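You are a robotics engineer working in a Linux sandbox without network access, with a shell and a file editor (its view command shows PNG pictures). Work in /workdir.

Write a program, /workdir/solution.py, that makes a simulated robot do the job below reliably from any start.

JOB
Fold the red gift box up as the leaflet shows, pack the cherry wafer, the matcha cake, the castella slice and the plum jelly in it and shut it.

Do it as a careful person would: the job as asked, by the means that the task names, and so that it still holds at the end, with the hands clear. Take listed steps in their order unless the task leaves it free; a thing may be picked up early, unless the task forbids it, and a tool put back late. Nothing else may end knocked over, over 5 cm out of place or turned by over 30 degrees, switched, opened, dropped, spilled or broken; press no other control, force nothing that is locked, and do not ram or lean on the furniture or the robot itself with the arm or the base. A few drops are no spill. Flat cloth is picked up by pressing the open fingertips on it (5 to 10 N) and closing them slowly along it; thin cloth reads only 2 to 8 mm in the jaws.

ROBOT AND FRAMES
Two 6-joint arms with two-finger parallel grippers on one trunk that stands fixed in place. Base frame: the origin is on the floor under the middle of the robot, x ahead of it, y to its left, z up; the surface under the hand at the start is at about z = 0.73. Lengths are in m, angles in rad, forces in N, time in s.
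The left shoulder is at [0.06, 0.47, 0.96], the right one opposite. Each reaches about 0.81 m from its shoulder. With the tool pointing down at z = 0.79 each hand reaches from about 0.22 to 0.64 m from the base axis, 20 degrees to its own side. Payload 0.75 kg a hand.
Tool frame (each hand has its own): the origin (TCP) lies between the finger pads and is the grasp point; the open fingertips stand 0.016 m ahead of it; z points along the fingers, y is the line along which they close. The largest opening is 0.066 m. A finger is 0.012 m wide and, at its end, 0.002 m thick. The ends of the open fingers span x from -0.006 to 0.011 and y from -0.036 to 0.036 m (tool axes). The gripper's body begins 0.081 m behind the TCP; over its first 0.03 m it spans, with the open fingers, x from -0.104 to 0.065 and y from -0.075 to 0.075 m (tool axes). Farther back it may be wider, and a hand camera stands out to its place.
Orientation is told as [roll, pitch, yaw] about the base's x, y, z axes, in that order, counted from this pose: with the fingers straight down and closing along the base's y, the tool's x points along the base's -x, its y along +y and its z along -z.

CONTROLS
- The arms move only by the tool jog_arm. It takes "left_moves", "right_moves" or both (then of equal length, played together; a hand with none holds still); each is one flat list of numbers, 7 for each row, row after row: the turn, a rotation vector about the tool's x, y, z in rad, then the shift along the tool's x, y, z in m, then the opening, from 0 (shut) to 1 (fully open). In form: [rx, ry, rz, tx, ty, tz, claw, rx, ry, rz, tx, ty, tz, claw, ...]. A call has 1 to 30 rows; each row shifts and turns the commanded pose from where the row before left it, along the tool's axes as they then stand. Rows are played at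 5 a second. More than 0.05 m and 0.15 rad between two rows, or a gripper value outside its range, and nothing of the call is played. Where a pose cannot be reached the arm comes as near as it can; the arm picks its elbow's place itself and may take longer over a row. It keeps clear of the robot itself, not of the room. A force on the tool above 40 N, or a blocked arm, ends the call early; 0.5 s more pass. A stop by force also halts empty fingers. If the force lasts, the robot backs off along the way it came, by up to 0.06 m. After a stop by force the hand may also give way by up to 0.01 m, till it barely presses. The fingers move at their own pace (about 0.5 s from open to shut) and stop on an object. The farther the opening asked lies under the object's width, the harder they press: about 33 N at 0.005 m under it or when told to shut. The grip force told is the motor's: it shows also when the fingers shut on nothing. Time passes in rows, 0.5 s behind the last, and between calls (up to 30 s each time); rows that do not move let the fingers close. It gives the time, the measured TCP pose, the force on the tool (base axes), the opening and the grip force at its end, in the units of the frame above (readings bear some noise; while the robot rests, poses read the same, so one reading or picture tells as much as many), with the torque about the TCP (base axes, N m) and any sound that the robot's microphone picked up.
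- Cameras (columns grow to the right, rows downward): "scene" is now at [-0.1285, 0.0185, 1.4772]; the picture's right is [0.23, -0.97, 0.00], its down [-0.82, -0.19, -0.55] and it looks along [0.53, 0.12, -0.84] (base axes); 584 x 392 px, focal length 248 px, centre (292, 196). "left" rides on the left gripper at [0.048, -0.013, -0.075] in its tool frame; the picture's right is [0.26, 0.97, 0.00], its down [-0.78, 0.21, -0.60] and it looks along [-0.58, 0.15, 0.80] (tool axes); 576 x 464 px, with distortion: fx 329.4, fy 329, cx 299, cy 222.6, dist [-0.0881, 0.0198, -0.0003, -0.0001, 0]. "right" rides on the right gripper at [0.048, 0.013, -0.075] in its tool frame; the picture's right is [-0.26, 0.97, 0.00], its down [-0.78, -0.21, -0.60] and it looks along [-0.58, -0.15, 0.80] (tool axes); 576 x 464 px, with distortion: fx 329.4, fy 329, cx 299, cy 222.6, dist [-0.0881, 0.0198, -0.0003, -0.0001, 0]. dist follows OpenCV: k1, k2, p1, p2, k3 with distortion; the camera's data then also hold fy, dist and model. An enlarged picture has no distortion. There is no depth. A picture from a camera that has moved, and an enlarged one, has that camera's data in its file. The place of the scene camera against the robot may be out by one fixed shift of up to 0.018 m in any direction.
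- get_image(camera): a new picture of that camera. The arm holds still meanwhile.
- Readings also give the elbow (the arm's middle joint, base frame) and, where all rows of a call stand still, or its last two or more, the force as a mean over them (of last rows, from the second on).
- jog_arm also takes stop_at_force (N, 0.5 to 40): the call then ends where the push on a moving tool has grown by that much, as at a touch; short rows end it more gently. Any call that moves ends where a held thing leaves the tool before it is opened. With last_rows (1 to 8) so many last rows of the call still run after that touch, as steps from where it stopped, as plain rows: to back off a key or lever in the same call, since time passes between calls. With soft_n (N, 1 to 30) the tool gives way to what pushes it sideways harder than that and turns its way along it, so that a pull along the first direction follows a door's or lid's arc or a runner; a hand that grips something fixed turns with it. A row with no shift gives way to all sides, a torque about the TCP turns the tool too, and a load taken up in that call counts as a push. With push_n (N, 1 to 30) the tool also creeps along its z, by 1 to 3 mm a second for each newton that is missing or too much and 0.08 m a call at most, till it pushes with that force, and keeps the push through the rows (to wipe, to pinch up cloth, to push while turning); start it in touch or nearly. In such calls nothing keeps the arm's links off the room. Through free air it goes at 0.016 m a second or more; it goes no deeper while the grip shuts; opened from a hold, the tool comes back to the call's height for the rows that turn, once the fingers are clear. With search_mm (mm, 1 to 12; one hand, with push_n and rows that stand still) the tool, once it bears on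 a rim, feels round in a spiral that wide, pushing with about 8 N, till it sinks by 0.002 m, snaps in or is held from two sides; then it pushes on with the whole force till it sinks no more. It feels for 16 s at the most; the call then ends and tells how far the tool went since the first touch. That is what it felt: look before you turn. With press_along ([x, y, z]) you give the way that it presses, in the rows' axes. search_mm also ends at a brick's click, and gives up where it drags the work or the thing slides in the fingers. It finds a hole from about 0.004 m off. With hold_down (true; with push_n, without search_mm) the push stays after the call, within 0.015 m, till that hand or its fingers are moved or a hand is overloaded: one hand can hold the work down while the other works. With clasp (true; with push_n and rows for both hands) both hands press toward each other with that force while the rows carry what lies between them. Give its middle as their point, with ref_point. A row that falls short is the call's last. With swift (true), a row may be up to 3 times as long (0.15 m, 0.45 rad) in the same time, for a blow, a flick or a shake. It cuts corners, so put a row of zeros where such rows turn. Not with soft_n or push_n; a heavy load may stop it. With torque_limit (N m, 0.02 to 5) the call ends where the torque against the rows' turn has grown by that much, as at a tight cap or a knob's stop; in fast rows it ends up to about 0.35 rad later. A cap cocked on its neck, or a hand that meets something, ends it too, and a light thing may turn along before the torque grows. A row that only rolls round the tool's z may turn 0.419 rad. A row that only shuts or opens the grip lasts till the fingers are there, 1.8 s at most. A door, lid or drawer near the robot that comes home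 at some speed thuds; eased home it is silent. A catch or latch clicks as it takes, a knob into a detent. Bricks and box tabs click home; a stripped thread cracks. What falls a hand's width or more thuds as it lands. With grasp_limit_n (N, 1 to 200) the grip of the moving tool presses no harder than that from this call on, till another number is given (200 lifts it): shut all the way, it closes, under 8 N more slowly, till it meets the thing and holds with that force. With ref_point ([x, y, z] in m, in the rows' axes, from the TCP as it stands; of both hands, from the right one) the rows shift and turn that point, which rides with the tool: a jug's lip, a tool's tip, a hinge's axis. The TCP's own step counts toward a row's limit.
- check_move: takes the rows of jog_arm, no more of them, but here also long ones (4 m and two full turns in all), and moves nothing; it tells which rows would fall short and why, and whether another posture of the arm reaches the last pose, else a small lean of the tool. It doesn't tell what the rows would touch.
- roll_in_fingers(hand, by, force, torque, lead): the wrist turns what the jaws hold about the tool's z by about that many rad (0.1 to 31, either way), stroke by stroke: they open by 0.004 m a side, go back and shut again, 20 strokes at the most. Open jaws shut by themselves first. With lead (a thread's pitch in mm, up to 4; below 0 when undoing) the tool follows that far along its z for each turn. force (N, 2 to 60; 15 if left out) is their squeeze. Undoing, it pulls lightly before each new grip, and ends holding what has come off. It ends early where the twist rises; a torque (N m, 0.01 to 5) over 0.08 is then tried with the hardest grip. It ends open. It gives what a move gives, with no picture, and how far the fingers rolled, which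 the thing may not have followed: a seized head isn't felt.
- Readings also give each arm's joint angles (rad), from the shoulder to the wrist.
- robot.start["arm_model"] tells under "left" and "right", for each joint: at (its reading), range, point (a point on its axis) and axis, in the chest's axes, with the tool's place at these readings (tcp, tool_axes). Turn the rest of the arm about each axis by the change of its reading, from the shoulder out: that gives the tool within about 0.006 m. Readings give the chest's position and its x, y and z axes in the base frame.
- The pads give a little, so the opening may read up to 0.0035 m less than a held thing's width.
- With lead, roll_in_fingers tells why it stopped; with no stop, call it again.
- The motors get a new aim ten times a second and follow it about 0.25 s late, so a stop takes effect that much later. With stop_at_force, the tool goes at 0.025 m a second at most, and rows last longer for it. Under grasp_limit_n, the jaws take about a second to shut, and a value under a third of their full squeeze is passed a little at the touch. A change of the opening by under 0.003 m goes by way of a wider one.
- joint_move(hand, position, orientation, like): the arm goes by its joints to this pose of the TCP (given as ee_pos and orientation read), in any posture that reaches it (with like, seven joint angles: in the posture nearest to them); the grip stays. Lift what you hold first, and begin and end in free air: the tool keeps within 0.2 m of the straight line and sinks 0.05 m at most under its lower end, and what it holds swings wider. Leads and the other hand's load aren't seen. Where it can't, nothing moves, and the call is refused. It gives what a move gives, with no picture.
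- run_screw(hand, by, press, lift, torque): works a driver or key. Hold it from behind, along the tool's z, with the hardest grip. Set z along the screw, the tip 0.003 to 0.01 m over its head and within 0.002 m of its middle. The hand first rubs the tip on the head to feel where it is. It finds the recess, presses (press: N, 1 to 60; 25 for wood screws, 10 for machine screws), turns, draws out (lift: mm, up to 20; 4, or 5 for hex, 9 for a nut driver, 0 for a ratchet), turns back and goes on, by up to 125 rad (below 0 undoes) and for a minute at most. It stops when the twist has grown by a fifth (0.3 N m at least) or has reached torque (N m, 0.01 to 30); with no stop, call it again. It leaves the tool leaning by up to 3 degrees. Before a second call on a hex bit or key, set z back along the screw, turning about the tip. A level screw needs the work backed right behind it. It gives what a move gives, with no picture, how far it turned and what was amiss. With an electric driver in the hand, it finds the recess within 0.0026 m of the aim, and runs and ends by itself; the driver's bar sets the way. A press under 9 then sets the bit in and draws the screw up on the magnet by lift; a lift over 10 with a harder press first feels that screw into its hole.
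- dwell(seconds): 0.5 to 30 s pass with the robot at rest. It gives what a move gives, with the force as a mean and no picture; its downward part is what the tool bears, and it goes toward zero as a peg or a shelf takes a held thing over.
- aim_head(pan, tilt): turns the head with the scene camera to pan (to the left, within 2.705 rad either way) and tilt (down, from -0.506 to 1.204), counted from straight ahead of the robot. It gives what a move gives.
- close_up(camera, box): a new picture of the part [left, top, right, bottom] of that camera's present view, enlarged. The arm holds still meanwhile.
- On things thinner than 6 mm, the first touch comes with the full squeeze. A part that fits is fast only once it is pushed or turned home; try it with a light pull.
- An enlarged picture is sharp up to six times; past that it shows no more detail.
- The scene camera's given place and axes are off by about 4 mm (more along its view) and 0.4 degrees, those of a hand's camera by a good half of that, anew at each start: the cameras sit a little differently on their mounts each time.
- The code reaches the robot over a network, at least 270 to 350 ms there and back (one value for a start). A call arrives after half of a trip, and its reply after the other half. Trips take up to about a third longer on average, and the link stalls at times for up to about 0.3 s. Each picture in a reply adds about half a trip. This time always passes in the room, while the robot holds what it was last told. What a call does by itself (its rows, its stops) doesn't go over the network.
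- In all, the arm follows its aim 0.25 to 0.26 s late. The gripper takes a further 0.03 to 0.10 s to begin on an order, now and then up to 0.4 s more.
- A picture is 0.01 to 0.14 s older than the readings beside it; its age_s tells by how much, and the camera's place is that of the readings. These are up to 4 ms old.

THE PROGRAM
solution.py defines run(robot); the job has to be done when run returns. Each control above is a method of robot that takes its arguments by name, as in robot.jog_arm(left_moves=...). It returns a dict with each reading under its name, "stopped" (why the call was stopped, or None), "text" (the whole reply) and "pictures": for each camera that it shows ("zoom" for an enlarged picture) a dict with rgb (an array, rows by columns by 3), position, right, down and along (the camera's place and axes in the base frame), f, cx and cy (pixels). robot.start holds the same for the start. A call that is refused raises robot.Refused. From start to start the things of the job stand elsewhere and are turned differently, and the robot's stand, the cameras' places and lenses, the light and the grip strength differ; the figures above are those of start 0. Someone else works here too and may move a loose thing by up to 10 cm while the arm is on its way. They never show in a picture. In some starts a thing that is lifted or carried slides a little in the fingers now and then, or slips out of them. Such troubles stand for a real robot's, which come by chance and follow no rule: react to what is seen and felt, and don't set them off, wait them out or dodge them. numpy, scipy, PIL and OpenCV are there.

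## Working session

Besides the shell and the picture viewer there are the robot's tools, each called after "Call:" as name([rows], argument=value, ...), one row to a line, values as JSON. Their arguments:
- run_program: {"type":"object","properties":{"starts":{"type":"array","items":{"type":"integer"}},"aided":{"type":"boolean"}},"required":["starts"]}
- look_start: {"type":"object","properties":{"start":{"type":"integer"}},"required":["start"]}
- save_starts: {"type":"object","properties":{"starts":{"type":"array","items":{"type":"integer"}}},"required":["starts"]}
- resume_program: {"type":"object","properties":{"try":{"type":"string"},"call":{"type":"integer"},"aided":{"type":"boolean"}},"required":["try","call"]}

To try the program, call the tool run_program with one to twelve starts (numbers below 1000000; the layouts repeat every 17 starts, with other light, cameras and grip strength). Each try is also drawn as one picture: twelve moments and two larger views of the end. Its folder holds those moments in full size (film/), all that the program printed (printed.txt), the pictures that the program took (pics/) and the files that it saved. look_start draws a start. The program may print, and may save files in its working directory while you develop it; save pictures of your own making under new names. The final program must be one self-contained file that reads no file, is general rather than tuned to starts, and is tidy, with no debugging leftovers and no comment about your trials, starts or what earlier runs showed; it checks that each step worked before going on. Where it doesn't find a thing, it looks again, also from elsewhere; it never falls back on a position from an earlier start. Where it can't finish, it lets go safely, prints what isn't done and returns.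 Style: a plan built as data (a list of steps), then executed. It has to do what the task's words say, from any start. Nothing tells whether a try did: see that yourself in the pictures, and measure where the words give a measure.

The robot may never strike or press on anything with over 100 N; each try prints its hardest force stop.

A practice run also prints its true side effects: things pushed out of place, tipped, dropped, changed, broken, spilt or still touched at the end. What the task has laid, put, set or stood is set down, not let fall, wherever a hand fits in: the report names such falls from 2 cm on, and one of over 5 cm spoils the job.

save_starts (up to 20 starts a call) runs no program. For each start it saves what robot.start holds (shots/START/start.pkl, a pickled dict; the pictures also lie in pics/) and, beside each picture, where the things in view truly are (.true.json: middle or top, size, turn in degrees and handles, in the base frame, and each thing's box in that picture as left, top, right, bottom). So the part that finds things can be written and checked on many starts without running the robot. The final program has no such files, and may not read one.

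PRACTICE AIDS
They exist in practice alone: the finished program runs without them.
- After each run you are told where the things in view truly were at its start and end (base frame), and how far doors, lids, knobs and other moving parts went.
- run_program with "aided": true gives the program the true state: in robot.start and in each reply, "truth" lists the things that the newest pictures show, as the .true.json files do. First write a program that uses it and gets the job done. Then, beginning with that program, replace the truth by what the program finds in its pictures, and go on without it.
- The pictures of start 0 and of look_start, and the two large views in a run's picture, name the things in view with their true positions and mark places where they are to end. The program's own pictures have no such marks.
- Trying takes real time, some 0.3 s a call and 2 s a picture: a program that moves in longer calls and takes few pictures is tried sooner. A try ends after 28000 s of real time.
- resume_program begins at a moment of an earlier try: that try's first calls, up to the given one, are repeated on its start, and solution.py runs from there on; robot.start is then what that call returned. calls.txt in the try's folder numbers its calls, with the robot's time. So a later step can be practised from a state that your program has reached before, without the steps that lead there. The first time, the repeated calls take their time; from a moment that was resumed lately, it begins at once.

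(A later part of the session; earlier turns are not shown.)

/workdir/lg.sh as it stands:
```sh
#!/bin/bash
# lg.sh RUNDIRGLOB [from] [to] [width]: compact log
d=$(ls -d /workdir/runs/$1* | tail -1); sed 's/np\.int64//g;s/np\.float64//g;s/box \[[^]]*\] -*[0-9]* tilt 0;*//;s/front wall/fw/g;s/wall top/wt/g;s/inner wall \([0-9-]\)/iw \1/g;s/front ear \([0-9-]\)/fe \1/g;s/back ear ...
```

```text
truly, at the start (base frame, m): red gift box middle [0.452, -0.024, 0.731], turned 13.0 degrees; cherry wafer middle [0.396, 0.444, 0.743], turned -32.0 degrees; red gift box inside top [0.452, -0.023, 0.733], turned 13.0 degrees; matcha cake middle [0.349, -0.32, 0.743], turned 177.0 degrees; castella slice middle [0.454, 0.525, 0.743], turned -37.0 degrees; plum jelly middle [0.351, -0.42, 0.743], turned -174.0 degrees; red gift box left front ear middle [0.363, -0.155, 0.731], turned to -0.0 degrees (shut 90.0, open 0.0); red gift box left side middle [0.34, -0.05, 0.731], turned to 0.0 degrees (shut 90.0, open 0.0); red gift box lid middle [0.407, 0.177, 0.731], turned to 0.0 degrees (shut 90.0, open 0.0); red gift box lid flap middle [0.386, 0.27, 0.731], turned to 0.0 degrees (shut 90.0, open 0.0); red gift box right lid wing middle [0.509, 0.203, 0.731], turned to 0.0 degrees (shut 90.0, open 0.0); red gift box left lid wing middle [0.303, 0.157, 0.731], turned to 0.0 degrees (shut 90.0, open 0.0); red gift box front wall middle [0.476, -0.128, 0.731], turned to -0.0 degrees (shut 90.0, open 0.0); red gift box wall top middle [0.482, -0.154, 0.731], turned to -0.0 degrees (shut 90.0, open 0.0); red gift box back wall middle [0.429, 0.079, 0.731], turned to -0.0 degrees (shut 90.0, open 0.0); red gift box left back ear middle [0.317, 0.053, 0.731], turned to 0.0 degrees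 (shut 90.0, open 0.0)
truly, at the end (base frame, m): red gift box middle [0.371, 0.01, 0.732], turned -23.0 degrees; cherry wafer middle [0.359, 0.058, 0.742], turned -21.0 degrees; red gift box inside top [0.372, 0.012, 0.733], turned -23.0 degrees; matcha cake middle [0.33, -0.006, 0.743], turned 157.0 degrees; castella slice middle [0.422, 0.033, 0.742], turned -21.0 degrees; plum jelly middle [0.396, -0.037, 0.743], turned -113.0 degrees; brown sweets tray middle [0.35, -0.37, 0.737], turned -179.0 degrees; black sweets tray middle [0.425, 0.484, 0.737], turned -35.0 degrees; red gift box back wall middle [0.403, 0.087, 0.756], turned to 86.0 degrees (shut 90.0, open 0.0); red gift box wall top middle [0.341, -0.062, 0.779], turned to 95.0 degrees (shut 90.0, open 0.0); red gift box lid flap middle [0.345, -0.053, 0.798], turned to 88.7 degrees (shut 90.0, open 0.0); red gift box right front ear middle [0.398, -0.086, 0.755], turned to 89.6 degrees (shut 90.0, open 0.0); red gift box left lid wing middle [0.294, 0.046, 0.781], turned to 97.5 degrees (shut 90.0, open 0.0); red gift box front wall middle [0.34, -0.065, 0.756], turned to 89.4 degrees (shut 90.0, open 0.0); red gift box inner wall middle [0.343, -0.059, 0.755], turned to 84.1 degrees (shut 90.0, open 0.0); red gift box left side middle [0.287, 0.045, 0.756], turned to 89.8 degrees (shut 90.0, open 0.0)
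truly, parts that move: red gift box left front ear turns from 90 (shut) to 0 (open) degrees: -0 at the start, -58.8 to 148 on the way, 89.6 at the end; red gift box left side turns from 90 (shut) to 0 (open) degrees: 0 at the start, -0.1 to 154.7 on the way, 89.8 at the end; red gift box lid turns from 90 (shut) to 0 (open) degrees: 0 at the start, -1.9 to 87.7 on the way, 79.8 at the end; red gift box lid flap turns from 90 (shut) to 0 (open) degrees: 0 at the start, 0 to 94.3 on the way, 88.7 at the end; red gift box right lid wing turns from 90 (shut) to 0 (open) degrees: 0 at the start, 0 to 163.1 on the way, 96.9 at the end; red gift box left lid wing turns from 90 (shut) to 0 (open) degrees: 0 at the start, 0 to 164.8 on the way, 97.5 at the end; red gift box front wall turns from 90 (shut) to 0 (open) degrees: -0 at the start, -1.5 to 90.5 on the way, 89.4 at the end; red gift box wall top turns from 90 (shut) to 0 (open) degrees: -0 at the start, -0.2 to 97.7 on the way, 95 at the end

start 87: the program ran to its end; ended at 1768 s after 661 calls; force stops 1, the hardest at 41 N; side effects: none; picture: runs/084_start87/film.png
truly, at the start (base frame, m): red gift box middle [0.453, 0.073, 0.731], turned 12.0 degrees; cherry wafer middle [0.369, 0.541, 0.743], turned -73.0 degrees; red gift box inside top [0.453, 0.075, 0.733], turned 12.0 degrees; matcha cake middle [0.522, -0.266, 0.743], turned 92.0 degrees; castella slice middle [0.465, 0.565, 0.743], turned -78.0 degrees; plum jelly middle [0.422, -0.277, 0.743], turned 101.0 degrees; red gift box left front ear middle [0.362, -0.055, 0.731], turned to -0.0 degrees (shut 90.0, open 0.0); red gift box left side middle [0.34, 0.05, 0.731], turned to 0.0 degrees (shut 90.0, open 0.0);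 red gift box left lid wing middle [0.308, 0.257, 0.731], turned to 0.0 degrees (shut 90.0, open 0.0); red gift box front wall middle [0.475, -0.031, 0.731], turned to -0.0 degrees (shut 90.0, open 0.0); red gift box lid middle [0.412, 0.275, 0.731], turned to 0.0 degrees (shut 90.0, open 0.0); red gift box wall top middle [0.48, -0.057, 0.731], turned to -0.0 degrees (shut 90.0, open 0.0); red gift box inner wall middle [0.486, -0.084, 0.731], turned to 0.0 degrees (shut 90.0, open 0.0); red gift box lid flap middle [0.392, 0.369, 0.731], turned to 0.0 degrees (shut 90.0, open 0.0); red gift box left back ear middle [0.319, 0.153, 0.731], turned to 0.0 degrees (shut 90.0, open 0.0); red gift box back wall middle [0.432, 0.177, 0.731], turned to -0.0 degrees (shut 90.0, open 0.0)
truly, at the end (base frame, m): red gift box middle [0.381, 0.004, 0.731], turned -17.0 degrees; cherry wafer middle [0.358, 0.048, 0.742], turned -108.0 degrees; matcha cake middle [0.335, -0.016, 0.742], turned -15.0 degrees; castella slice middle [0.424, 0.025, 0.742], turned -17.0 degrees; black sweets tray middle [0.417, 0.553, 0.737], turned -76.0 degrees; brown sweets tray middle [0.472, -0.273, 0.737], turned 97.0 degrees; red gift box wall top middle [0.359, -0.071, 0.779], turned to 93.3 degrees (shut 90.0, open 0.0); red gift box front wall middle [0.358, -0.075, 0.756], turned to 89.4 degrees (shut 90.0, open 0.0); red gift box back wall middle [0.405, 0.083, 0.756], turned to 87.6 degrees (shut 90.0, open 0.0); red gift box inner wall middle [0.36, -0.068, 0.756], turned to 85.9 degrees (shut 90.0, open 0.0); red gift box lid flap middle [0.361, -0.063, 0.753], turned to 84.7 degrees (shut 90.0, open 0.0)
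truly, parts that move: red gift box left front ear turns from 90 (shut) to 0 (open) degrees: -0 at the start, -64.2 to 145.3 on the way, 89.6 at the end; red gift box left side turns from 90 (shut) to 0 (open) degrees: 0 at the start, -0.1 to 156.4 on the way, 89.6 at the end; red gift box left lid wing turns from 90 (shut) to 0 (open) degrees: 0 at the start, 0 to 164.9 on the way, 98.1 at the end; red gift box front wall turns from 90 (shut) to 0 (open) degrees: -0 at the start, -0.9 to 90.5 on the way, 89.4 at the end; red gift box lid turns from 90 (shut) to 0 (open) degrees: 0 at the start, -1.8 to 94.9 on the way, 94.9 at the end; red gift box wall top turns from 90 (shut) to 0 (open) degrees: -0 at the start, -0.1 to 97.6 on the way, 93.3 at the end; red gift box inner wall turns from 90 (shut) to 0 (open) degrees: 0 at the start, 0 to 103.2 on the way, 85.9 at the end; red gift box lid flap turns from 90 (shut) to 0 (open) degrees: 0 at the start, 0 to 94.5 on the way, 84.7 at the end

start 89: the program ran to its end; ended at 2027 s after 786 calls; force stops 0; side effects: none; picture: runs/084_start89/film.png
truly, at the start (base frame, m): red gift box middle [0.496, 0.012, 0.731], turned -10.0 degrees; cherry wafer middle [0.578, 0.45, 0.743], turned 77.0 degrees; red gift box inside top [0.496, 0.014, 0.733], turned -10.0 degrees; matcha cake middle [0.46, -0.378, 0.743], turned 28.0 degrees; castella slice middle [0.481, 0.478, 0.743], turned 72.0 degrees; plum jelly middle [0.407, -0.293, 0.743], turned 37.0 degrees; red gift box left front ear middle [0.363, -0.074, 0.731], turned to -0.0 degrees (shut 90.0, open 0.0); red gift box inner wall middle [0.468, -0.146, 0.731], turned to 0.0 degrees (shut 90.0, open 0.0); red gift box wall top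 middle [0.473, -0.119, 0.731], turned to -0.0 degrees (shut 90.0, open 0.0); red gift box front wall middle [0.477, -0.092, 0.731], turned to -0.0 degrees (shut 90.0, open 0.0); red gift box left lid wing middle [0.428, 0.237, 0.731], turned to 0.0 degrees (shut 90.0, open 0.0); red gift box left side middle [0.382, 0.032, 0.731], turned to 0.0 degrees (shut 90.0, open 0.0); red gift box right front ear middle [0.591, -0.114, 0.731], turned to -0.0 degrees (shut 90.0, open 0.0); red gift box lid middle [0.531, 0.215, 0.731], turned to 0.0 degrees (shut 90.0, open 0.0); red gift box left back ear middle [0.4, 0.136, 0.731], turned to 0.0 degrees (shut 90.0, open 0.0); red gift box lid flap middle [0.548, 0.31, 0.731], turned to 0.0 degrees (shut 90.0, open 0.0)
truly, at the end (base frame, m): red gift box middle [0.44, -0.053, 0.731], turned 42.0 degrees; cherry wafer middle [0.381, -0.049, 0.742], turned 130.0 degrees; matcha cake middle [0.427, -0.099, 0.742], turned 39.0 degrees; castella slice middle [0.439, -0.001, 0.742], turned 39.0 degrees; plum jelly middle [0.49, -0.056, 0.742], turned 42.0 degrees; brown sweets tray middle [0.434, -0.336, 0.737], turned 32.0 degrees; black sweets tray middle [0.529, 0.464, 0.737], turned 74.0 degrees; red gift box left front ear middle [0.446, -0.153, 0.755], turned to 89.6 degrees (shut 90.0, open 0.0); red gift box left side middle [0.372, -0.114, 0.756], turned to 90.5 degrees (shut 90.0, open 0.0); red gift box left lid wing middle [0.331, -0.059, 0.839], turned to 95.4 degrees (shut 90.0, open 0.0); red gift box wall top middle [0.492, -0.112, 0.779], turned to 93.5 degrees (shut 90.0, open 0.0); red gift box front wall middle [0.494, -0.115, 0.756], turned to 89.4 degrees (shut 90.0, open 0.0); red gift box lid flap middle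 [0.406, -0.015, 0.931], turned to 12.9 degrees (shut 90.0, open 0.0); red gift box inner wall middle [0.489, -0.109, 0.755], turned to 85.6 degrees (shut 90.0, open 0.0); red gift box lid middle [0.383, 0.011, 0.842], turned to 56.6 degrees (shut 90.0, open 0.0)
truly, parts that move: red gift box left front ear turns from 90 (shut) to 0 (open) degrees: -0 at the start, -70.1 to 145.7 on the way, 89.6 at the end; red gift box inner wall turns from 90 (shut) to 0 (open) degrees: 0 at the start, 0 to 109.8 on the way, 85.6 at the end; red gift box wall top turns from 90 (shut) to 0 (open) degrees: -0 at the start, -0.2 to 97.9 on the way, 93.5 at the end; red gift box front wall turns from 90 (shut) to 0 (open) degrees: -0 at the start, -1.1 to 90.6 on the way, 89.4 at the end; red gift box left lid wing turns from 90 (shut) to 0 (open) degrees: 0 at the start, 0 to 164.5 on the way, 95.4 at the end; red gift box left side turns from 90 (shut) to 0 (open) degrees: 0 at the start, -0.4 to 158.2 on the way, 90.5 at the end; red gift box right front ear turns from 90 (shut) to 0 (open) degrees: -0 at the start, -70.7 to 147 on the way, 89.6 at the end; red gift box lid turns from 90 (shut) to 0 (open) degrees: 0 at the start, -2.5 to 91.9 on the way, 56.6 at the end

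start 90: the program ran to its end; ended at 1768 s after 686 calls; force stops 6, the hardest at 50 N; side effects: none; picture: runs/084_start90/film.png
truly, at the start (base frame, m): red gift box middle [0.482, 0.017, 0.731], turned 0.0 degrees; cherry wafer middle [0.461, 0.462, 0.743], turned -107.0 degrees; red gift box inside top [0.482, 0.018, 0.733], turned 0.0 degrees; matcha cake middle [0.464, -0.337, 0.743], turned 151.0 degrees; castella slice middle [0.555, 0.428, 0.743], turned -112.0 degrees; plum jelly middle [0.422, -0.428, 0.743], turned 160.0 degrees; red gift box left front ear middle [0.366, -0.091, 0.731], turned to -0.0 degrees (shut 90.0, open 0.0); red gift box left lid wing middle [0.376, 0.226, 0.731], turned to 0.0 degrees (shut 90.0, open 0.0); red gift box left side middle [0.366, 0.017, 0.731], turned to 0.0 degrees (shut 90.0, open 0.0); red gift box wall top middle [0.482, -0.116, 0.731], turned to -0.0 degrees (shut 90.0, open 0.0); red gift box front wall middle [0.482, -0.089, 0.731], turned to -0.0 degrees (shut 90.0, open 0.0); red gift box left back ear middle [0.366, 0.122, 0.731], turned to 0.0 degrees (shut 90.0, open 0.0); red gift box inner wall middle [0.482, -0.143, 0.731], turned to -0.0 degrees (shut 90.0, open 0.0); red gift box lid middle [0.482, 0.223, 0.731], turned to 0.0 degrees (shut 90.0, open 0.0); red gift box back wall middle [0.482, 0.123, 0.731], turned to -0.0 degrees (shut 90.0, open 0.0); red gift box lid flap middle [0.482, 0.319, 0.731], turned to 0.0 degrees (shut 90.0, open 0.0)
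truly, at the end (base frame, m): red gift box middle [0.347, -0.058, 0.732], turned -28.0 degrees; cherry wafer middle [0.33, -0.003, 0.742], turned -119.0 degrees; red gift box inside top [0.348, -0.056, 0.733], turned -28.0 degrees; matcha cake middle [0.305, -0.06, 0.742], turned 153.0 degrees; castella slice middle [0.396, -0.035, 0.742], turned 151.0 degrees; brown sweets tray middle [0.443, -0.382, 0.737], turned 155.0 degrees; black sweets tray middle [0.508, 0.445, 0.737], turned -110.0 degrees; red gift box lid flap middle [0.315, -0.118, 0.798], turned to 88.7 degrees (shut 90.0, open 0.0); red gift box wall top middle [0.31, -0.127, 0.779], turned to 95.0 degrees (shut 90.0, open 0.0); red gift box front wall middle [0.308, -0.13, 0.756], turned to 89.4 degrees (shut 90.0, open 0.0); red gift box right lid wing middle [0.424, -0.096, 0.781], turned to 95.3 degrees (shut 90.0, open 0.0); red gift box right side middle [0.428, -0.101, 0.756], turned to 90.0 degrees (shut 90.0, open 0.0); red gift box lid middle [0.352, -0.049, 0.798], turned to 79.8 degrees (shut 90.0, open 0.0); red gift box left back ear middle [0.328, 0.042, 0.756], turned to 89.3 degrees (shut 90.0, open 0.0)
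truly, parts that move: red gift box left front ear turns from 90 (shut) to 0 (open) degrees: -0 at the start, -46.8 to 145.5 on the way, 89.6 at the end; red gift box left lid wing turns from 90 (shut) to 0 (open) degrees: 0 at the start, 0 to 164.2 on the way, 94.3 at the end; red gift box left side turns from 90 (shut) to 0 (open) degrees: 0 at the start, -0.2 to 152.6 on the way, 89.8 at the end; red gift box wall top turns from 90 (shut) to 0 (open) degrees: -0 at the start, -1.1 to 97.8 on the way, 95 at the end; red gift box front wall turns from 90 (shut) to 0 (open) degrees: -0 at the start, -0.9 to 90.6 on the way, 89.4 at the end; red gift box left back ear turns from 90 (shut) to 0 (open) degrees: 0 at the start, -46.5 to 157.4 on the way, 89.3 at the end; red gift box inner wall turns from 90 (shut) to 0 (open) degrees: -0 at the start, -0 to 103 on the way, 84.1 at the end; red gift box lid turns from 90 (shut) to 0 (open) degrees: 0 at the start, -1.8 to 79.9 on the way, 79.8 at the end

start 91: the program ran to its end; ended at 2047 s after 766 calls; force stops 6, the hardest at 47 N; side effects: none; picture: runs/084_start91/film.png
truly, at the start (base frame, m): red gift box middle [0.454, -0.016, 0.731], turned 5.0 degrees; cherry wafer middle [0.376, 0.439, 0.743], turned -66.0 degrees; red gift box inside top [0.454, -0.014, 0.733], turned 5.0 degrees; matcha cake middle [0.369, -0.412, 0.743], turned 13.0 degrees; castella slice middle [0.469, 0.476, 0.743], turned -71.0 degrees; plum jelly middle [0.341, -0.316, 0.743], turned 22.0 degrees; red gift box left front ear middle [0.349, -0.134, 0.731], turned to -0.0 degrees (shut 90.0, open 0.0); red gift box wall top middle [0.466, -0.148, 0.731], turned to -0.0 degrees (shut 90.0,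 open 0.0); red gift box front wall middle [0.464, -0.121, 0.731], turned to -0.0 degrees (shut 90.0, open 0.0); red gift box inner wall middle [0.469, -0.175, 0.731], turned to 0.0 degrees (shut 90.0, open 0.0); red gift box left side middle [0.339, -0.027, 0.731], turned to 0.0 degrees (shut 90.0, open 0.0); red gift box left lid wing middle [0.329, 0.183, 0.731], turned to 0.0 degrees (shut 90.0, open 0.0); red gift box lid middle [0.434, 0.19, 0.731], turned to 0.0 degrees (shut 90.0, open 0.0); red gift box lid flap middle [0.425, 0.285, 0.731], turned to 0.0 degrees (shut 90.0, open 0.0); red gift box left back ear middle [0.329, 0.078, 0.731], turned to 0.0 degrees (shut 90.0, open 0.0); red gift box back wall middle [0.444, 0.09, 0.731], turned to -0.0 degrees (shut 90.0, open 0.0)
truly, at the end (base frame, m): red gift box middle [0.358, -0.026, 0.731], turned -25.0 degrees; cherry wafer middle [0.348, 0.021, 0.742], turned -115.0 degrees; matcha cake middle [0.324, -0.04, 0.742], turned -23.0 degrees; castella slice middle [0.415, -0.01, 0.742], turned -24.0 degrees; brown sweets tray middle [0.355, -0.364, 0.737], turned 17.0 degrees; black sweets tray middle [0.423, 0.458, 0.737], turned -69.0 degrees; red gift box lid flap middle [0.329, -0.088, 0.798], turned to 88.7 degrees (shut 90.0, open 0.0); red gift box wall top middle [0.324, -0.096, 0.779], turned to 95.0 degrees (shut 90.0, open 0.0); red gift box front wall middle [0.323, -0.099, 0.756], turned to 89.4 degrees (shut 90.0, open 0.0); red gift box inner wall middle [0.326, -0.093, 0.755], turned to 84.1 degrees (shut 90.0, open 0.0); red gift box left back ear middle [0.333, 0.073, 0.756], turned to 89.3 degrees (shut 90.0, open 0.0); red gift box right lid wing middle [0.436, -0.059, 0.781],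 turned to 96.5 degrees (shut 90.0, open 0.0); folded orange t-shirt middle [0.47, -0.411, 0.559], turned -89.0 degrees; red gift box back wall middle [0.394, 0.05, 0.756], turned to 86.0 degrees (shut 90.0, open 0.0); red gift box right side middle [0.44, -0.064, 0.756], turned to 91.5 degrees (shut 90.0, open 0.0)
truly, parts that move: red gift box left front ear turns from 90 (shut) to 0 (open) degrees: -0 at the start, -68.6 to 145.2 on the way, 89.6 at the end; red gift box wall top turns from 90 (shut) to 0 (open) degrees: -0 at the start, -0.2 to 98.2 on the way, 95 at the end; red gift box front wall turns from 90 (shut) to 0 (open) degrees: -0 at the start, -0.2 to 90.6 on the way, 89.4 at the end; red gift box inner wall turns from 90 (shut) to 0 (open) degrees: 0 at the start, 0 to 110 on the way, 84.1 at the end; red gift box left side turns from 90 (shut) to 0 (open) degrees: 0 at the start, -0.2 to 157.7 on the way, 89.8 at the end; red gift box left lid wing turns from 90 (shut) to 0 (open) degrees: 0 at the start, 0 to 166.1 on the way, 97.7 at the end; red gift box lid turns from 90 (shut) to 0 (open) degrees: 0 at the start, -1.9 to 87.5 on the way, 79.8 at the end; red gift box lid flap turns from 90 (shut) to 0 (open) degrees: 0 at the start, 0 to 94.3 on the way, 88.7 at the end

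start 92: the program ran to its end; ended at 1722 s after 645 calls; force stops 0; side effects: none; picture: runs/084_start92/film.png
truly, at the start (base frame, m): red gift box middle [0.454, 0.147, 0.731], turned -176.0 degrees; cherry wafer middle [0.346, 0.446, 0.743], turned -55.0 degrees; red gift box inside top [0.454, 0.145, 0.733], turned -176.0 degrees; matcha cake middle [0.466, -0.293, 0.743], turned 177.0 degrees; castella slice middle [0.431, 0.498, 0.743], turned -60.0 degrees; plum jelly middle [0.468, -0.393, 0.743], turned -174.0 degrees; red gift box inner wall middle [0.443, 0.307, 0.731], turned to -0.0 degrees (shut 90.0, open 0.0); red gift box wall top middle [0.445, 0.28, 0.731], turned to -0.0 degrees (shut 90.0, open 0.0); black sweets tray middle [0.389, 0.472, 0.737], turned -58.0 degrees; red gift box front wall middle [0.447, 0.253, 0.731], turned to -0.0 degrees (shut 90.0, open 0.0); red gift box right lid wing middle [0.363, -0.069, 0.731], turned to 0.0 degrees (shut 90.0, open 0.0); red gift box left front ear middle [0.562, 0.262, 0.731], turned to -0.0 degrees (shut 90.0, open 0.0); red gift box right back ear middle [0.346, 0.034, 0.731], turned to 0.0 degrees (shut 90.0, open 0.0); red gift box right front ear middle [0.331, 0.246, 0.731], turned to -0.0 degrees (shut 90.0, open 0.0); red gift box lid middle [0.468, -0.059, 0.731], turned to 0.0 degrees (shut 90.0, open 0.0); red gift box lid flap middle [0.475, -0.154, 0.731], turned to 0.0 degrees (shut 90.0, open 0.0)
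truly, at the end (base frame, m): red gift box middle [0.376, 0.017, 0.731], turned -180.0 degrees; cherry wafer middle [0.338, 0.049, 0.742], turned 0.0 degrees; matcha cake middle [0.337, -0.023, 0.742], turned -179.0 degrees; castella slice middle [0.411, 0.045, 0.742], turned -1.0 degrees; plum jelly middle [0.409, -0.016, 0.742], turned 180.0 degrees; black sweets tray middle [0.389, 0.472, 0.737], turned -58.0 degrees; brown sweets tray middle [0.467, -0.343, 0.737], turned -179.0 degrees; red gift box wall top middle [0.375, 0.095, 0.779], turned to 92.1 degrees (shut 90.0, open 0.0); red gift box front wall middle [0.375, 0.099, 0.756], turned to 89.4 degrees (shut 90.0, open 0.0); red gift box inner wall middle [0.375, 0.092, 0.756], turned to 87.1 degrees (shut 90.0, open 0.0); red gift box lid flap middle [0.375, 0.087, 0.753], turned to 84.8 degrees (shut 90.0, open 0.0); red gift box back wall middle [0.376, -0.066, 0.756], turned to 87.6 degrees (shut 90.0, open 0.0); folded orange t-shirt middle [0.47, -0.411, 0.559], turned -89.0 degrees
truly, parts that move: red gift box inner wall turns from 90 (shut) to 0 (open) degrees: -0 at the start, -0 to 103.9 on the way, 87.1 at the end; red gift box wall top turns from 90 (shut) to 0 (open) degrees: -0 at the start, -0 to 98 on the way, 92.1 at the end; red gift box front wall turns from 90 (shut) to 0 (open) degrees: -0 at the start, -0.9 to 90.5 on the way, 89.4 at the end; red gift box right lid wing turns from 90 (shut) to 0 (open) degrees: 0 at the start, 0 to 164 on the way, 90.8 at the end; red gift box left front ear turns from 90 (shut) to 0 (open) degrees: -0 at the start, -27.8 to 147.2 on the way, 89.6 at the end; red gift box right back ear turns from 90 (shut) to 0 (open) degrees: 0 at the start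, -65 to 158.7 on the way, 89.4 at the end; red gift box right front ear turns from 90 (shut) to 0 (open) degrees: -0 at the start, -66.3 to 147.3 on the way, 89.6 at the end; red gift box lid turns from 90 (shut) to 0 (open) degrees: 0 at the start, -2.1 to 94.9 on the way, 94.9 at the end

start 94: the program ran to its end; ended at 1822 s after 695 calls; force stops 7, the hardest at 47 N; side effects: none; picture: runs/084_start94/film.png
truly, at the start (base frame, m): red gift box middle [0.469, -0.018, 0.731], turned -158.0 degrees; cherry wafer middle [0.405, 0.279, 0.743], turned -22.0 degrees; red gift box inside top [0.47, -0.019, 0.733], turned -158.0 degrees; matcha cake middle [0.345, -0.562, 0.743], turned -15.0 degrees; castella slice middle [0.447, 0.37, 0.743], turned -27.0 degrees; plum jelly middle [0.364, -0.464, 0.743], turned -6.0 degrees; red gift box right lid wing middle [0.448, -0.251, 0.731], turned to 0.0 degrees (shut 90.0, open 0.0); red gift box right front ear middle [0.322, 0.04, 0.731], turned to -0.0 degrees (shut 90.0, open 0.0); red gift box inner wall middle [0.41, 0.131, 0.731], turned to -0.0 degrees (shut 90.0, open 0.0); red gift box wall top middle [0.42, 0.106, 0.731], turned to -0.0 degrees (shut 90.0, open 0.0); red gift box front wall middle [0.43, 0.081, 0.731], turned to -0.0 degrees (shut 90.0, open 0.0); red gift box lid flap middle [0.58, -0.299, 0.731], turned to 0.0 degrees (shut 90.0, open 0.0); red gift box lid middle [0.545, -0.21, 0.731], turned to 0.0 degrees (shut 90.0, open 0.0); red gift box right back ear middle [0.4, -0.158, 0.731], turned to 0.0 degrees (shut 90.0, open 0.0); red gift box right side middle [0.361, -0.06, 0.731], turned to 0.0 degrees (shut 90.0, open 0.0); red gift box back wall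 middle [0.508, -0.116, 0.731], turned to -0.0 degrees (shut 90.0, open 0.0)
truly, at the end (base frame, m): red gift box middle [0.365, -0.037, 0.731], turned -149.0 degrees; cherry wafer middle [0.319, -0.016, 0.742], turned 25.0 degrees; matcha cake middle [0.354, -0.084, 0.742], turned 30.0 degrees; castella slice middle [0.387, 0.007, 0.742], turned 29.0 degrees; brown sweets tray middle [0.354, -0.513, 0.737], turned -11.0 degrees; black sweets tray middle [0.426, 0.324, 0.737], turned -25.0 degrees; red gift box right lid wing middle [0.293, -0.083, 0.781], turned to 95.2 degrees (shut 90.0, open 0.0); red gift box back wall middle [0.407, -0.108, 0.756], turned to 86.0 degrees (shut 90.0, open 0.0); red gift box right side middle [0.286, -0.084, 0.756], turned to 89.8 degrees (shut 90.0, open 0.0); red gift box lid middle [0.37, -0.046, 0.798], turned to 79.8 degrees (shut 90.0, open 0.0); red gift box wall top middle [0.325, 0.031, 0.779], turned to 94.9 degrees (shut 90.0, open 0.0); red gift box lid flap middle [0.33, 0.022, 0.798], turned to 88.7 degrees (shut 90.0, open 0.0)
truly, parts that move: red gift box right lid wing turns from 90 (shut) to 0 (open) degrees: 0 at the start, 0 to 164.4 on the way, 95.2 at the end; red gift box right front ear turns from 90 (shut) to 0 (open) degrees: -0 at the start, -50.4 to 144.8 on the way, 89.6 at the end; red gift box inner wall turns from 90 (shut) to 0 (open) degrees: -0 at the start, -0 to 109.9 on the way, 84.2 at the end; red gift box wall top turns from 90 (shut) to 0 (open) degrees: -0 at the start, -0.1 to 97.6 on the way, 94.9 at the end; red gift box front wall turns from 90 (shut) to 0 (open) degrees: -0 at the start, -0.5 to 90.6 on the way, 89.4 at the end; red gift box lid flap turns from 90 (shut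) to 0 (open) degrees: 0 at the start, 0 to 91.5 on the way, 88.7 at the end; red gift box lid turns from 90 (shut) to 0 (open) degrees: 0 at the start, -2.6 to 80 on the way, 79.8 at the end; red gift box right back ear turns from 90 (shut) to 0 (open) degrees: 0 at the start, -48.9 to 158.5 on the way, 89.3 at the end

start 95: the program ran to its end; ended at 1867 s after 703 calls; force stops 7, the hardest at 49 N; side effects: none; picture: runs/084_start95/film.png
truly, at the start (base frame, m): red gift box middle [0.446, -0.025, 0.731], turned -3.0 degrees; cherry wafer middle [0.512, 0.417, 0.743], turned 68.0 degrees; red gift box inside top [0.446, -0.024, 0.733], turned -3.0 degrees; matcha cake middle [0.345, -0.326, 0.743], turned -107.0 degrees; castella slice middle [0.422, 0.459, 0.743], turned 63.0 degrees; plum jelly middle [0.443, -0.348, 0.743], turned -98.0 degrees; red gift box left lid wing middle [0.353, 0.19, 0.731], turned to 0.0 degrees (shut 90.0, open 0.0); red gift box lid middle [0.458, 0.181, 0.731], turned to 0.0 degrees (shut 90.0, open 0.0); red gift box left back ear middle [0.337, 0.087, 0.731], turned to 0.0 degrees (shut 90.0, open 0.0); red gift box lid flap middle [0.464, 0.276, 0.731], turned to 0.0 degrees (shut 90.0, open 0.0); red gift box back wall middle [0.452, 0.08, 0.731], turned to -0.0 degrees (shut 90.0, open 0.0); red gift box left front ear middle [0.324, -0.126, 0.731], turned to -0.0 degrees (shut 90.0, open 0.0); red gift box right lid wing middle [0.564, 0.177, 0.731], turned to 0.0 degrees (shut 90.0, open 0.0); red gift box left side middle [0.33, -0.018, 0.731], turned to 0.0 degrees (shut 90.0, open 0.0); red gift box right back ear middle [0.567, 0.073, 0.731], turned to 0.0 degrees (shut 90.0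, open 0.0); red gift box front wall middle [0.439, -0.131, 0.731], turned to -0.0 degrees (shut 90.0, open 0.0)
truly, at the end (base frame, m): red gift box middle [0.346, -0.07, 0.732], turned -25.0 degrees; cherry wafer middle [0.33, -0.027, 0.742], turned 67.0 degrees; red gift box inside top [0.347, -0.069, 0.733], turned -25.0 degrees; matcha cake middle [0.303, -0.087, 0.743], turned 156.0 degrees; castella slice middle [0.398, -0.055, 0.742], turned 156.0 degrees; brown sweets tray middle [0.394, -0.337, 0.737], turned -103.0 degrees; black sweets tray middle [0.467, 0.438, 0.737], turned 65.0 degrees; red gift box lid flap middle [0.318, -0.133, 0.798], turned to 88.7 degrees (shut 90.0, open 0.0); red gift box wall top middle [0.313, -0.142, 0.779], turned to 95.0 degrees (shut 90.0, open 0.0); red gift box front wall middle [0.312, -0.145, 0.756], turned to 89.4 degrees (shut 90.0, open 0.0); red gift box inner wall middle [0.315, -0.138, 0.755], turned to 84.1 degrees (shut 90.0, open 0.0); red gift box right lid wing middle [0.426, -0.103, 0.781], turned to 91.9 degrees (shut 90.0, open 0.0); red gift box right side middle [0.429, -0.108, 0.756], turned to 89.8 degrees (shut 90.0, open 0.0); red gift box lid middle [0.35, -0.061, 0.798], turned to 79.8 degrees (shut 90.0, open 0.0); red gift box left lid wing middle [0.271, -0.033, 0.781], turned to 98.3 degrees (shut 90.0, open 0.0); folded orange t-shirt middle [0.47, -0.411, 0.559], turned -89.0 degrees
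truly, parts that move: red gift box left lid wing turns from 90 (shut) to 0 (open) degrees: 0 at the start, 0 to 165.9 on the way, 98.3 at the end; red gift box lid turns from 90 (shut) to 0 (open) degrees: 0 at the start, -1.8 to 79.9 on the way, 79.8 at the end; red gift box left back ear turns from 90 (shut) to 0 (open) degrees: 0 at the start, -59.5 to 158 on the way, 89.3 at the end; red gift box lid flap turns from 90 (shut) to 0 (open) degrees: 0 at the start, 0 to 95.1 on the way, 88.7 at the end; red gift box back wall turns from 90 (shut) to 0 (open) degrees: -0 at the start, -8.7 to 90.7 on the way, 86 at the end; red gift box left front ear turns from 90 (shut) to 0 (open) degrees: -0 at the start, -59.5 to 145.3 on the way, 89.6 at the end; red gift box right lid wing turns from 90 (shut) to 0 (open) degrees: 0 at the start, 0 to 155.8 on the way, 91.9 at the end; red gift box left side turns from 90 (shut) to 0 (open) degrees: 0 at the start, -0.1 to 155 on the way, 89.8 at the end

start 96: the program ran to its end; ended at 1706 s after 658 calls; force stops 0; side effects: none; picture: runs/084_start96/film.png
truly, at the start (base frame, m): red gift box middle [0.451, 0.027, 0.732], turned 175.0 degrees; cherry wafer middle [0.449, 0.45, 0.743], turned -114.0 degrees; red gift box inside top [0.451, 0.025, 0.733], turned 175.0 degrees; matcha cake middle [0.41, -0.464, 0.743], turned 18.0 degrees; castella slice middle [0.539, 0.405, 0.743], turned -119.0 degrees; plum jelly middle [0.372, -0.371, 0.743], turned 27.0 degrees; red gift box back wall middle [0.441, -0.078, 0.732], turned to 0.0 degrees (shut 90.0, open 0.0); red gift box lid middle [0.432, -0.179, 0.732], turned to -0.0 degrees (shut 90.0, open 0.0); red gift box right lid wing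 middle [0.327, -0.172, 0.732], turned to 0.0 degrees (shut 90.0, open 0.0); red gift box right back ear middle [0.326, -0.067, 0.731], turned to 0.0 degrees (shut 90.0, open 0.0); red gift box left lid wing middle [0.537, -0.191, 0.732], turned to 0.0 degrees (shut 90.0, open 0.0); red gift box lid flap middle [0.424, -0.274, 0.732], turned to 0.0 degrees (shut 90.0, open 0.0); red gift box left back ear middle [0.556, -0.088, 0.731], turned to 0.0 degrees (shut 90.0, open 0.0); red gift box right side middle [0.336, 0.037, 0.732], turned to -0.0 degrees (shut 90.0, open 0.0); red gift box right front ear middle [0.345, 0.144, 0.732], turned to -0.0 degrees (shut 90.0, open 0.0); red gift box left side middle [0.566, 0.016, 0.732], turned to -0.0 degrees (shut 90.0, open 0.0)
truly, at the end (base frame, m): red gift box middle [0.404, 0.002, 0.731], turned -163.0 degrees; cherry wafer middle [0.36, 0.023, 0.742], turned -73.0 degrees; matcha cake middle [0.38, -0.037, 0.742], turned 15.0 degrees; castella slice middle [0.427, 0.04, 0.742], turned -164.0 degrees; plum jelly middle [0.449, -0.017, 0.742], turned 17.0 degrees; brown sweets tray middle [0.391, -0.418, 0.737], turned 22.0 degrees; black sweets tray middle [0.494, 0.427, 0.737], turned -117.0 degrees; red gift box wall top middle [0.381, 0.077, 0.779], turned to 90.9 degrees (shut 90.0, open 0.0); red gift box front wall middle [0.38, 0.08, 0.756], turned to 89.4 degrees (shut 90.0, open 0.0); red gift box inner wall middle [0.382, 0.073, 0.756], turned to 88.3 degrees (shut 90.0, open 0.0); red gift box back wall middle [0.427, -0.077, 0.756], turned to 87.6 degrees (shut 90.0, open 0.0); red gift box lid flap middle [0.384, 0.069, 0.753], turned to 84.7 degrees (shut 90.0, open 0.0)
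truly, parts that move: red gift box back wall turns from 90 (shut) to 0 (open) degrees: 0 at the start, -3.9 to 90.7 on the way, 87.6 at the end; red gift box lid turns from 90 (shut) to 0 (open) degrees: -0 at the start, -2.1 to 94.9 on the way, 94.9 at the end; red gift box right lid wing turns from 90 (shut) to 0 (open) degrees: 0 at the start, 0 to 164.5 on the way, 94.6 at the end; red gift box right back ear turns from 90 (shut) to 0 (open) degrees: 0 at the start, -28.7 to 157.3 on the way, 89.5 at the end; red gift box left lid wing turns from 90 (shut) to 0 (open) degrees: 0 at the start, 0 to 164.2 on the way, 97.4 at the end; red gift box lid flap turns from 90 (shut) to 0 (open) degrees: 0 at the start, 0 to 98.2 on the way, 84.7 at the end; red gift box left back ear turns from 90 (shut) to 0 (open) degrees: 0 at the start, -72.3 to 157.3 on the way, 89.5 at the end; red gift box right side turns from 90 (shut) to 0 (open) degrees: -0 at the start, -0.1 to 148.3 on the way, 89.7 at the end
```

```bash
cd /workdir; for s in 86 90 94 82 96; do echo "== $s"; ./lg.sh 084_start$s 1 999 300 | sed -n '/shut the lid/,$p' | grep -v "place\|slide" | sed -E 's/(fw|[LR]wing|[LR]side|[LR]fe|[LR]be) -?[0-9.]+;? ?//g; s/plum j \[[^]]*\] -?[0-9]+ tilt [0-9]+;?//' | cut -c1-170 | head -19; done
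```

```text
== 86
== shut the lid 1604 #620  back wall 41.3 
LOC [379. 41. -15.] mis 0.014 err [-1.1 0.7 -0.6] iw 86+5 lid -0+4
 staged 0.0 [('l', 1, 0), ('r', 1, -20)]
astride 1665 #634 l lag [ 1.7 6.3 -1.2] w62.7  iw 85.7; wt 93.4; back wall 90.7; lid 55.5; 
flap 1670 #635 l lag [-2.8 -2.8 0.9] w62.7 r lag [-2.4 -0.9 -0.2] w0.0  lid flap 58.8; back wall 90.1; wt 93.4; lid 69.6; iw 85.7 
tuck 1671 #636 l lag [-5.4 -2.4 -3. ] w62.7 r lag [-2. -0.6 -0.8] w0.0  lid flap 58.8; back wall 87.1; wt 93.4; lid 74.7; iw 85.7; 
tuck 1672 #637 l lag [-4.8 -1.9 -2.5] w62.7 r lag [-3.9 -0.1 -0.4] w0.0  lid flap 58.8; back wall 85.9; wt 93.4; lid 77.4; iw 85.7 
tuck 1673 #638 l lag [-4. -0.4 -2.7] w63.2 r lag [-2.8 0.8 0.1] w0.0  lid flap 76; back wall 85.7; wt 93.4; lid 77.4; iw 85.7; 
tuck 1674 #639 l lag [-2.4 2.1 -2.7] w63.0 r lag [-1.1 1.6 2.2] w0.0  lid flap 88.2; back wall 85.6; wt 93.4; lid 76.9; iw 85.7; 
tuck 1676 #640 l lag [ 0.2 7.6 -3.1] w63.2 r lag [ 0.1 6.4 10.7] w0.0  lid flap 83.3; wt 93.4; back wall 85.9; lid 79.3; iw 85.7; 
tuck 1677 #641 l lag [ 4.6 11.8 2.2] w62.3 r lag [ 2.3 10.3 24.8] w0.0  lid flap 84.7; wt 93.8; back wall 85.8; lid 79.4; iw 85.3; 
off 1680 #643 l lag [-1.7 2.7 -2.7] w62.9 r lag [-2.1 -0.3 -0.5] w0.0  back wall 90.5; wt 94; lid 83.8; iw 85.1; 
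down 1689 #648 l lag [0.3 4.6 2.7] w63.1  back wall 90.5; lid 87.7; wt 94; iw 85.1 
LOC [379. 43. -17.] mis 0.007 err [-0.9 0.1 -0.3] iw 85+6 *bw 51-1 *lid 53+0 *flap 31-0
Could not yet shut the lid: the pictures don't show it done.
== shut the lid 1696 #653  
 staged 0.4 [('l', 1, 0), ('r', -1, 20)]
 crossing right [ 0.89 -0.29 2.55 -0.89 0.34 0.06] [ 0.76 0.1 2.35 -1.46 -0.31 -0.06]
 crossed [ 0.77 0.11 2.37 -1.44 -0.3 -0.08]
== 90
== shut the lid 1479 #569  back wall 41.9; 
LOC [296. -82. -49.] mis 0.003 err [3.1 2.7 0.3] *bw 30+6 *lid -0+3 *flap 52+1
Could not yet shut the lid: the box has been moved.
== shut the lid 1500 #575  wt 93; iw 86.2; lid flap 52.1; 
LOC [335. -63. -21.] mis 0.001 err [-0.8 0.6 -0.3] 
 staged 0.1 [('l', 1, 0), ('r', -1, 20)]
 crossing right [ 0.8 -0.43 2.68 -0.79 0.31 -0.12] [ 0.66 -0.07 2.6 -1.34 -0.33 -0.33]
 crossed [ 0.66 -0.07 2.62 -1.32 -0.33 -0.36]
astride 1551 #591 l lag [ 4.5 8.3 -1.5] w61.4  iw 86.3; wt 92.9; back wall 90.7; lid 55; 
flap 1556 #592 l lag [-1.5 -2.6 1.6] w61.8 r lag [-0.7 -1.1 -0.7] w0.0  lid flap 61.6; back wall 85.8; wt 92.8; lid 74; iw 86.3 
tuck 1557 #593 l lag [-2.8 -2.2 0.8] w61.8 r lag [-0.4 -2.7 -1.3] w0.0  lid flap 61.4; back wall 85.6; wt 92.8; lid 76.1; iw 86.3; 
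tuck 1558 #594 l lag [-2.4 -1.9 1. ] w62.3 r lag [ 0.8 -1.3 -1.6] w0.0  lid flap 65.2; back wall 85.7; wt 92.8; lid 77.4; iw 86.3; 
tuck 1559 #595 l lag [-1.2 -0.1 0.8] w62.2 r lag [ 2.6 -0.2 -1. ] w0.0  lid flap 82.8; wt 92.8; back wall 85.6; lid 77.3; iw 86.3; 
tuck 1560 #596 l lag [1. 2.8 0.7] w62.4 r lag [3.7 0.5 0.7] w0.0  lid flap 94.7; wt 92.8; back wall 85.6; lid 77.1; iw 86.3; 
tuck 1561 #597 l lag [ 3.7 8.3 -2.8] w62.2 r lag [4.3 5.2 9.6] w0.0  lid flap 87.6; wt 92.8; back wall 85.9; lid 79.3; iw 86.3; 
tuck 1562 #598 l lag [ 5.4 10.2 1.5] w61.7 r lag [ 6.1 5.1 12.2] w0.0  lid flap 91.4; wt 94.3; back wall 86.1; iw 85.2; lid 79.6; 
off 1565 #600 l lag [6.7 6.6 5.3] w61.9 r lag [-0.8 0.6 0. ] w0.0  wt 94; lid flap 94.3; back wall 90.5; lid 74.9; iw 85.1; 
 crossing right [ 0.63 -0.12 2.67 -1.15 -0.34 -0.53] [ 0.76 -0.48 2.69 -0.67 0.34 -0.22]
 crossed [ 0.76 -0.47 2.69 -0.69 0.34 -0.2 ]
== 94
== shut the lid 1550 #587  lid flap 47.9; back wall 41.8; 
 staged 0.5 [('r', 1, 20), ('l', 1, -20)]
astride 1572 #592 r lag [ 1.2 5. -0.6] w61.8  iw 93.4; wt 85.8; back wall 90.7; lid 59.6; lid flap 47.3; 
flap 1577 #593 r lag [-1.5 -3.1 0.9] w61.9 l lag [-1.2 -0.3 -0.1] w0.1  lid flap 47.3; back wall 90.6; wt 85.8; lid 69.2; iw 93.4; 
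tuck 1578 #594 r lag [-2.1 -1.6 -2.3] w61.9 l lag [-0.5 -1.5 -1.1] w0.1  lid flap 52; back wall 87.4; wt 85.8; lid 75.1; iw 93.4; 
tuck 1579 #595 r lag [-1.9 -1.2 -2.6] w62.1 l lag [-0.5 -1.8 -2.2] w0.1  lid flap 66.6; back wall 85.7; wt 85.8; lid 77.3; iw 93.4; 
tuck 1580 #596 r lag [-0.7 1.8 -2.6] w62.1 l lag [ 2.1 -1.1 -0.7] w0.1  lid flap 78.3; back wall 85.7; wt 85.8; lid 77.4; iw 93.4; 
tuck 1582 #597 r lag [ 0. 4.2 -2.8] w62.5 l lag [3.8 0.1 0.2] w0.1  lid flap 91.5; wt 85.8; back wall 85.6; lid 77.2; iw 93.4; 
tuck 1583 #598 r lag [ 0.8 8.1 -2.5] w62.2 l lag [4.4 3.9 9.1] w0.1  lid flap 88.7; wt 85.8; back wall 85.9; iw 93.4; lid 79.5; 
tuck 1584 #599 r lag [ 5. 13.3 2.4] w61.3 l lag [ 5.9 8.5 19.8] w0.1  lid flap 90.7; back wall 85.9; lid 79.6; 
off 1587 #601 r lag [1. 0.4 6.6] w61.6 l lag [-0.4 0.8 0.5] w0.1  wt 90.4; lid flap 88.7; back wall 86; iw 88.7; lid 79.6; 
down 1597 #606 r lag [ 7.6 -0.5 15.7] w62.2  back wall 86; lid 79.6; lid flap 88.6; wt 90.4 
LOC [384. 55. -24.] mis 0.006 err [ 5. 1.1 -0.3] *bw 86+2 *lid 80+1 *flap 89-10 ns 90-7 nbe 89+8 nw 96+8 fs 90+5
Could not yet shut the lid: the pictures don't show it done.
== shut the lid 1604 #611  back wall 86; lid 79.6; 
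 staged 0.0 [('l', -30, 0, -15, 1, -55)]
LOC [378. 46. -23.] mis 0.005 err [ 4.6 1.7 -0.3] *bw 86+2 *lid 80+1 *flap 89-11 ns 90-6 nbe 89+9 nw 95+9 fs 90+5
Could not yet shut the lid: the pictures don't show it done.
== shut the lid 1624 #618  back wall 86; wt 93.1 
== 82
== shut the lid 1505 #575  lid flap 51.9; iw 89.5; back wall 41.4 
LOC [402. -19. -15.] mis 0.010 err [-0.6 -0.7 -0.4] lid -0+7 fbe 91-9
 staged 0.1 [('l', 1, 0), ('r', 1, -20)]
astride 1566 #589 l lag [3.6 5.3 0.8] w61.1  iw 89.6; back wall 90.7; lid 56.8; lid flap 51.3; 
flap 1572 #590 l lag [-1.1 -3.7 3.3] w61.7 r lag [-0. 0.4 -0.6] w0.0  lid flap 57.6; back wall 90.6; lid 68.8; iw 89.6; 
tuck 1573 #591 l lag [-4.5 -3.5 -1.1] w61.7 r lag [ 1.8 -0.4 -2. ] w0.0  lid flap 57.7; back wall 88.3; lid 73.8; iw 89.6; 
tuck 1574 #592 l lag [-3.6 -2. -1.4] w62.3 r lag [ 1.7 0.3 -1.7] w0.0  lid flap 69.5; back wall 85.7; lid 76.8; iw 89.6; 
tuck 1575 #593 l lag [-1.3 1.1 -1.2] w62.2 r lag [ 3. 0.9 -0.5] w0.0  lid flap 82; back wall 85.6; lid 77; iw 89.6; 
tuck 1576 #594 l lag [ 1.1 4. -1.4] w62.4 r lag [4.4 2.3 2.2] w0.0  lid flap 94.7; back wall 85.5; lid 76.3; iw 89.6; 
tuck 1577 #595 l lag [ 3.8 9.4 -2.2] w61.9 r lag [3.5 5.8 7.7] w0.0  lid flap 90.4; back wall 86; iw 89.6; lid 79.6; 
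tuck 1579 #596 l lag [ 5. 10.1 -1.7] w61.9 r lag [4.9 4.7 4.4] w0.0  lid flap 91.6; iw 89.4; back wall 86.5; lid 83.2; 
off 1581 #598 l lag [ 1. 4.6 -2.2] w61.7 r lag [ 1.1 0.5 -0.8] w0.0  back wall 86.9; lid flap 90.6; lid 87.1; iw 89.4; 
down 1590 #603 l lag [ 0.9 6.1 -1. ] w61.8  back wall 87.8; lid 94.7; lid flap 85; iw 89.4 
LOC [403. -21. -17.] mis 0.001 err [ 0.2 -1.1 -0.5] *bw 88-2 *lid 95+2 *flap 85+11 fbe 89-7
END cpu 187 1598 #608  iw 89.4; lid flap 84.8; back wall 87.6 
== 96
== shut the lid 1632 #625  lid flap 52.1; wt 91.1; iw 88.1 
LOC [405. -2. -16.] mis 0.002 err [ 0.8 -0.6 0.1] 
 staged 0.1 [('r', 1, 0), ('l', 1, -20)]
astride 1674 #639 r lag [ 2.4 1.8 -0.4] w63.0  iw 88.2; wt 91; back wall 90.7; lid 58.5; 
flap 1679 #640 r lag [-0.5 -4.3 1.1] w62.8 l lag [0.3 1. 0.8] w0.0  lid flap 55.6; back wall 90.6; wt 91; lid 68.1; iw 88.2 
tuck 1680 #641 r lag [-1.3 -1.8 -2. ] w62.8 l lag [1.4 0.5 0. ] w0.0  lid flap 59.6; back wall 88.5; wt 91; lid 72.3; iw 88.2 
tuck 1682 #642 r lag [-1.4 -1.3 -2.4] w63.0 l lag [1.6 0.5 0.7] w0.0  lid flap 71.5; back wall 86.6; wt 91; lid 74.5; iw 88.2; 
tuck 1682 #643 r lag [-0.2 0.7 -2.5] w63.4 l lag [2.3 1.6 1.6] w0.0  lid flap 87.5; back wall 85.4; wt 91; lid 75.5; iw 88.2; 
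tuck 1684 #644 r lag [ 1.2 2.3 -2.3] w63.3 l lag [3. 2.1 4.6] w0.0  lid flap 98.2; back wall 85.2; wt 91; lid 74.8; iw 88.2; 
tuck 1685 #645 r lag [ 2.3 6.3 -3. ] w63.1 l lag [1.8 4.3 5. ] w0.0  lid flap 95.6; wt 91; back wall 86; iw 88.2; lid 80; 
tuck 1686 #646 r lag [ 2.1 8.3 -4. ] w62.9 l lag [1.7 4.4 5.8] w0.0  wt 91; lid flap 91.3; iw 88.2; back wall 86.7; lid 85.1; 
off 1689 #648 r lag [ 0.6 2.9 -2.9] w62.8 l lag [0.4 0.1 1.4] w0.0  wt 91; back wall 86.8; lid flap 90.9; lid 86.2; iw 88.2; 
down 1698 #653 r lag [ 0.8 5.2 -3.1] w63.2  back wall 87.6; lid 94.9; lid flap 84.7; iw 88.3 
LOC [404. -4. -17.] mis 0.000 err [ 0.4 -0.3 0.2] *bw 88+0 *lid 95-0 *flap 85+13
END cpu 203 1705 #658  wt 90.9; iw 88.3; lid flap 84.7 
```

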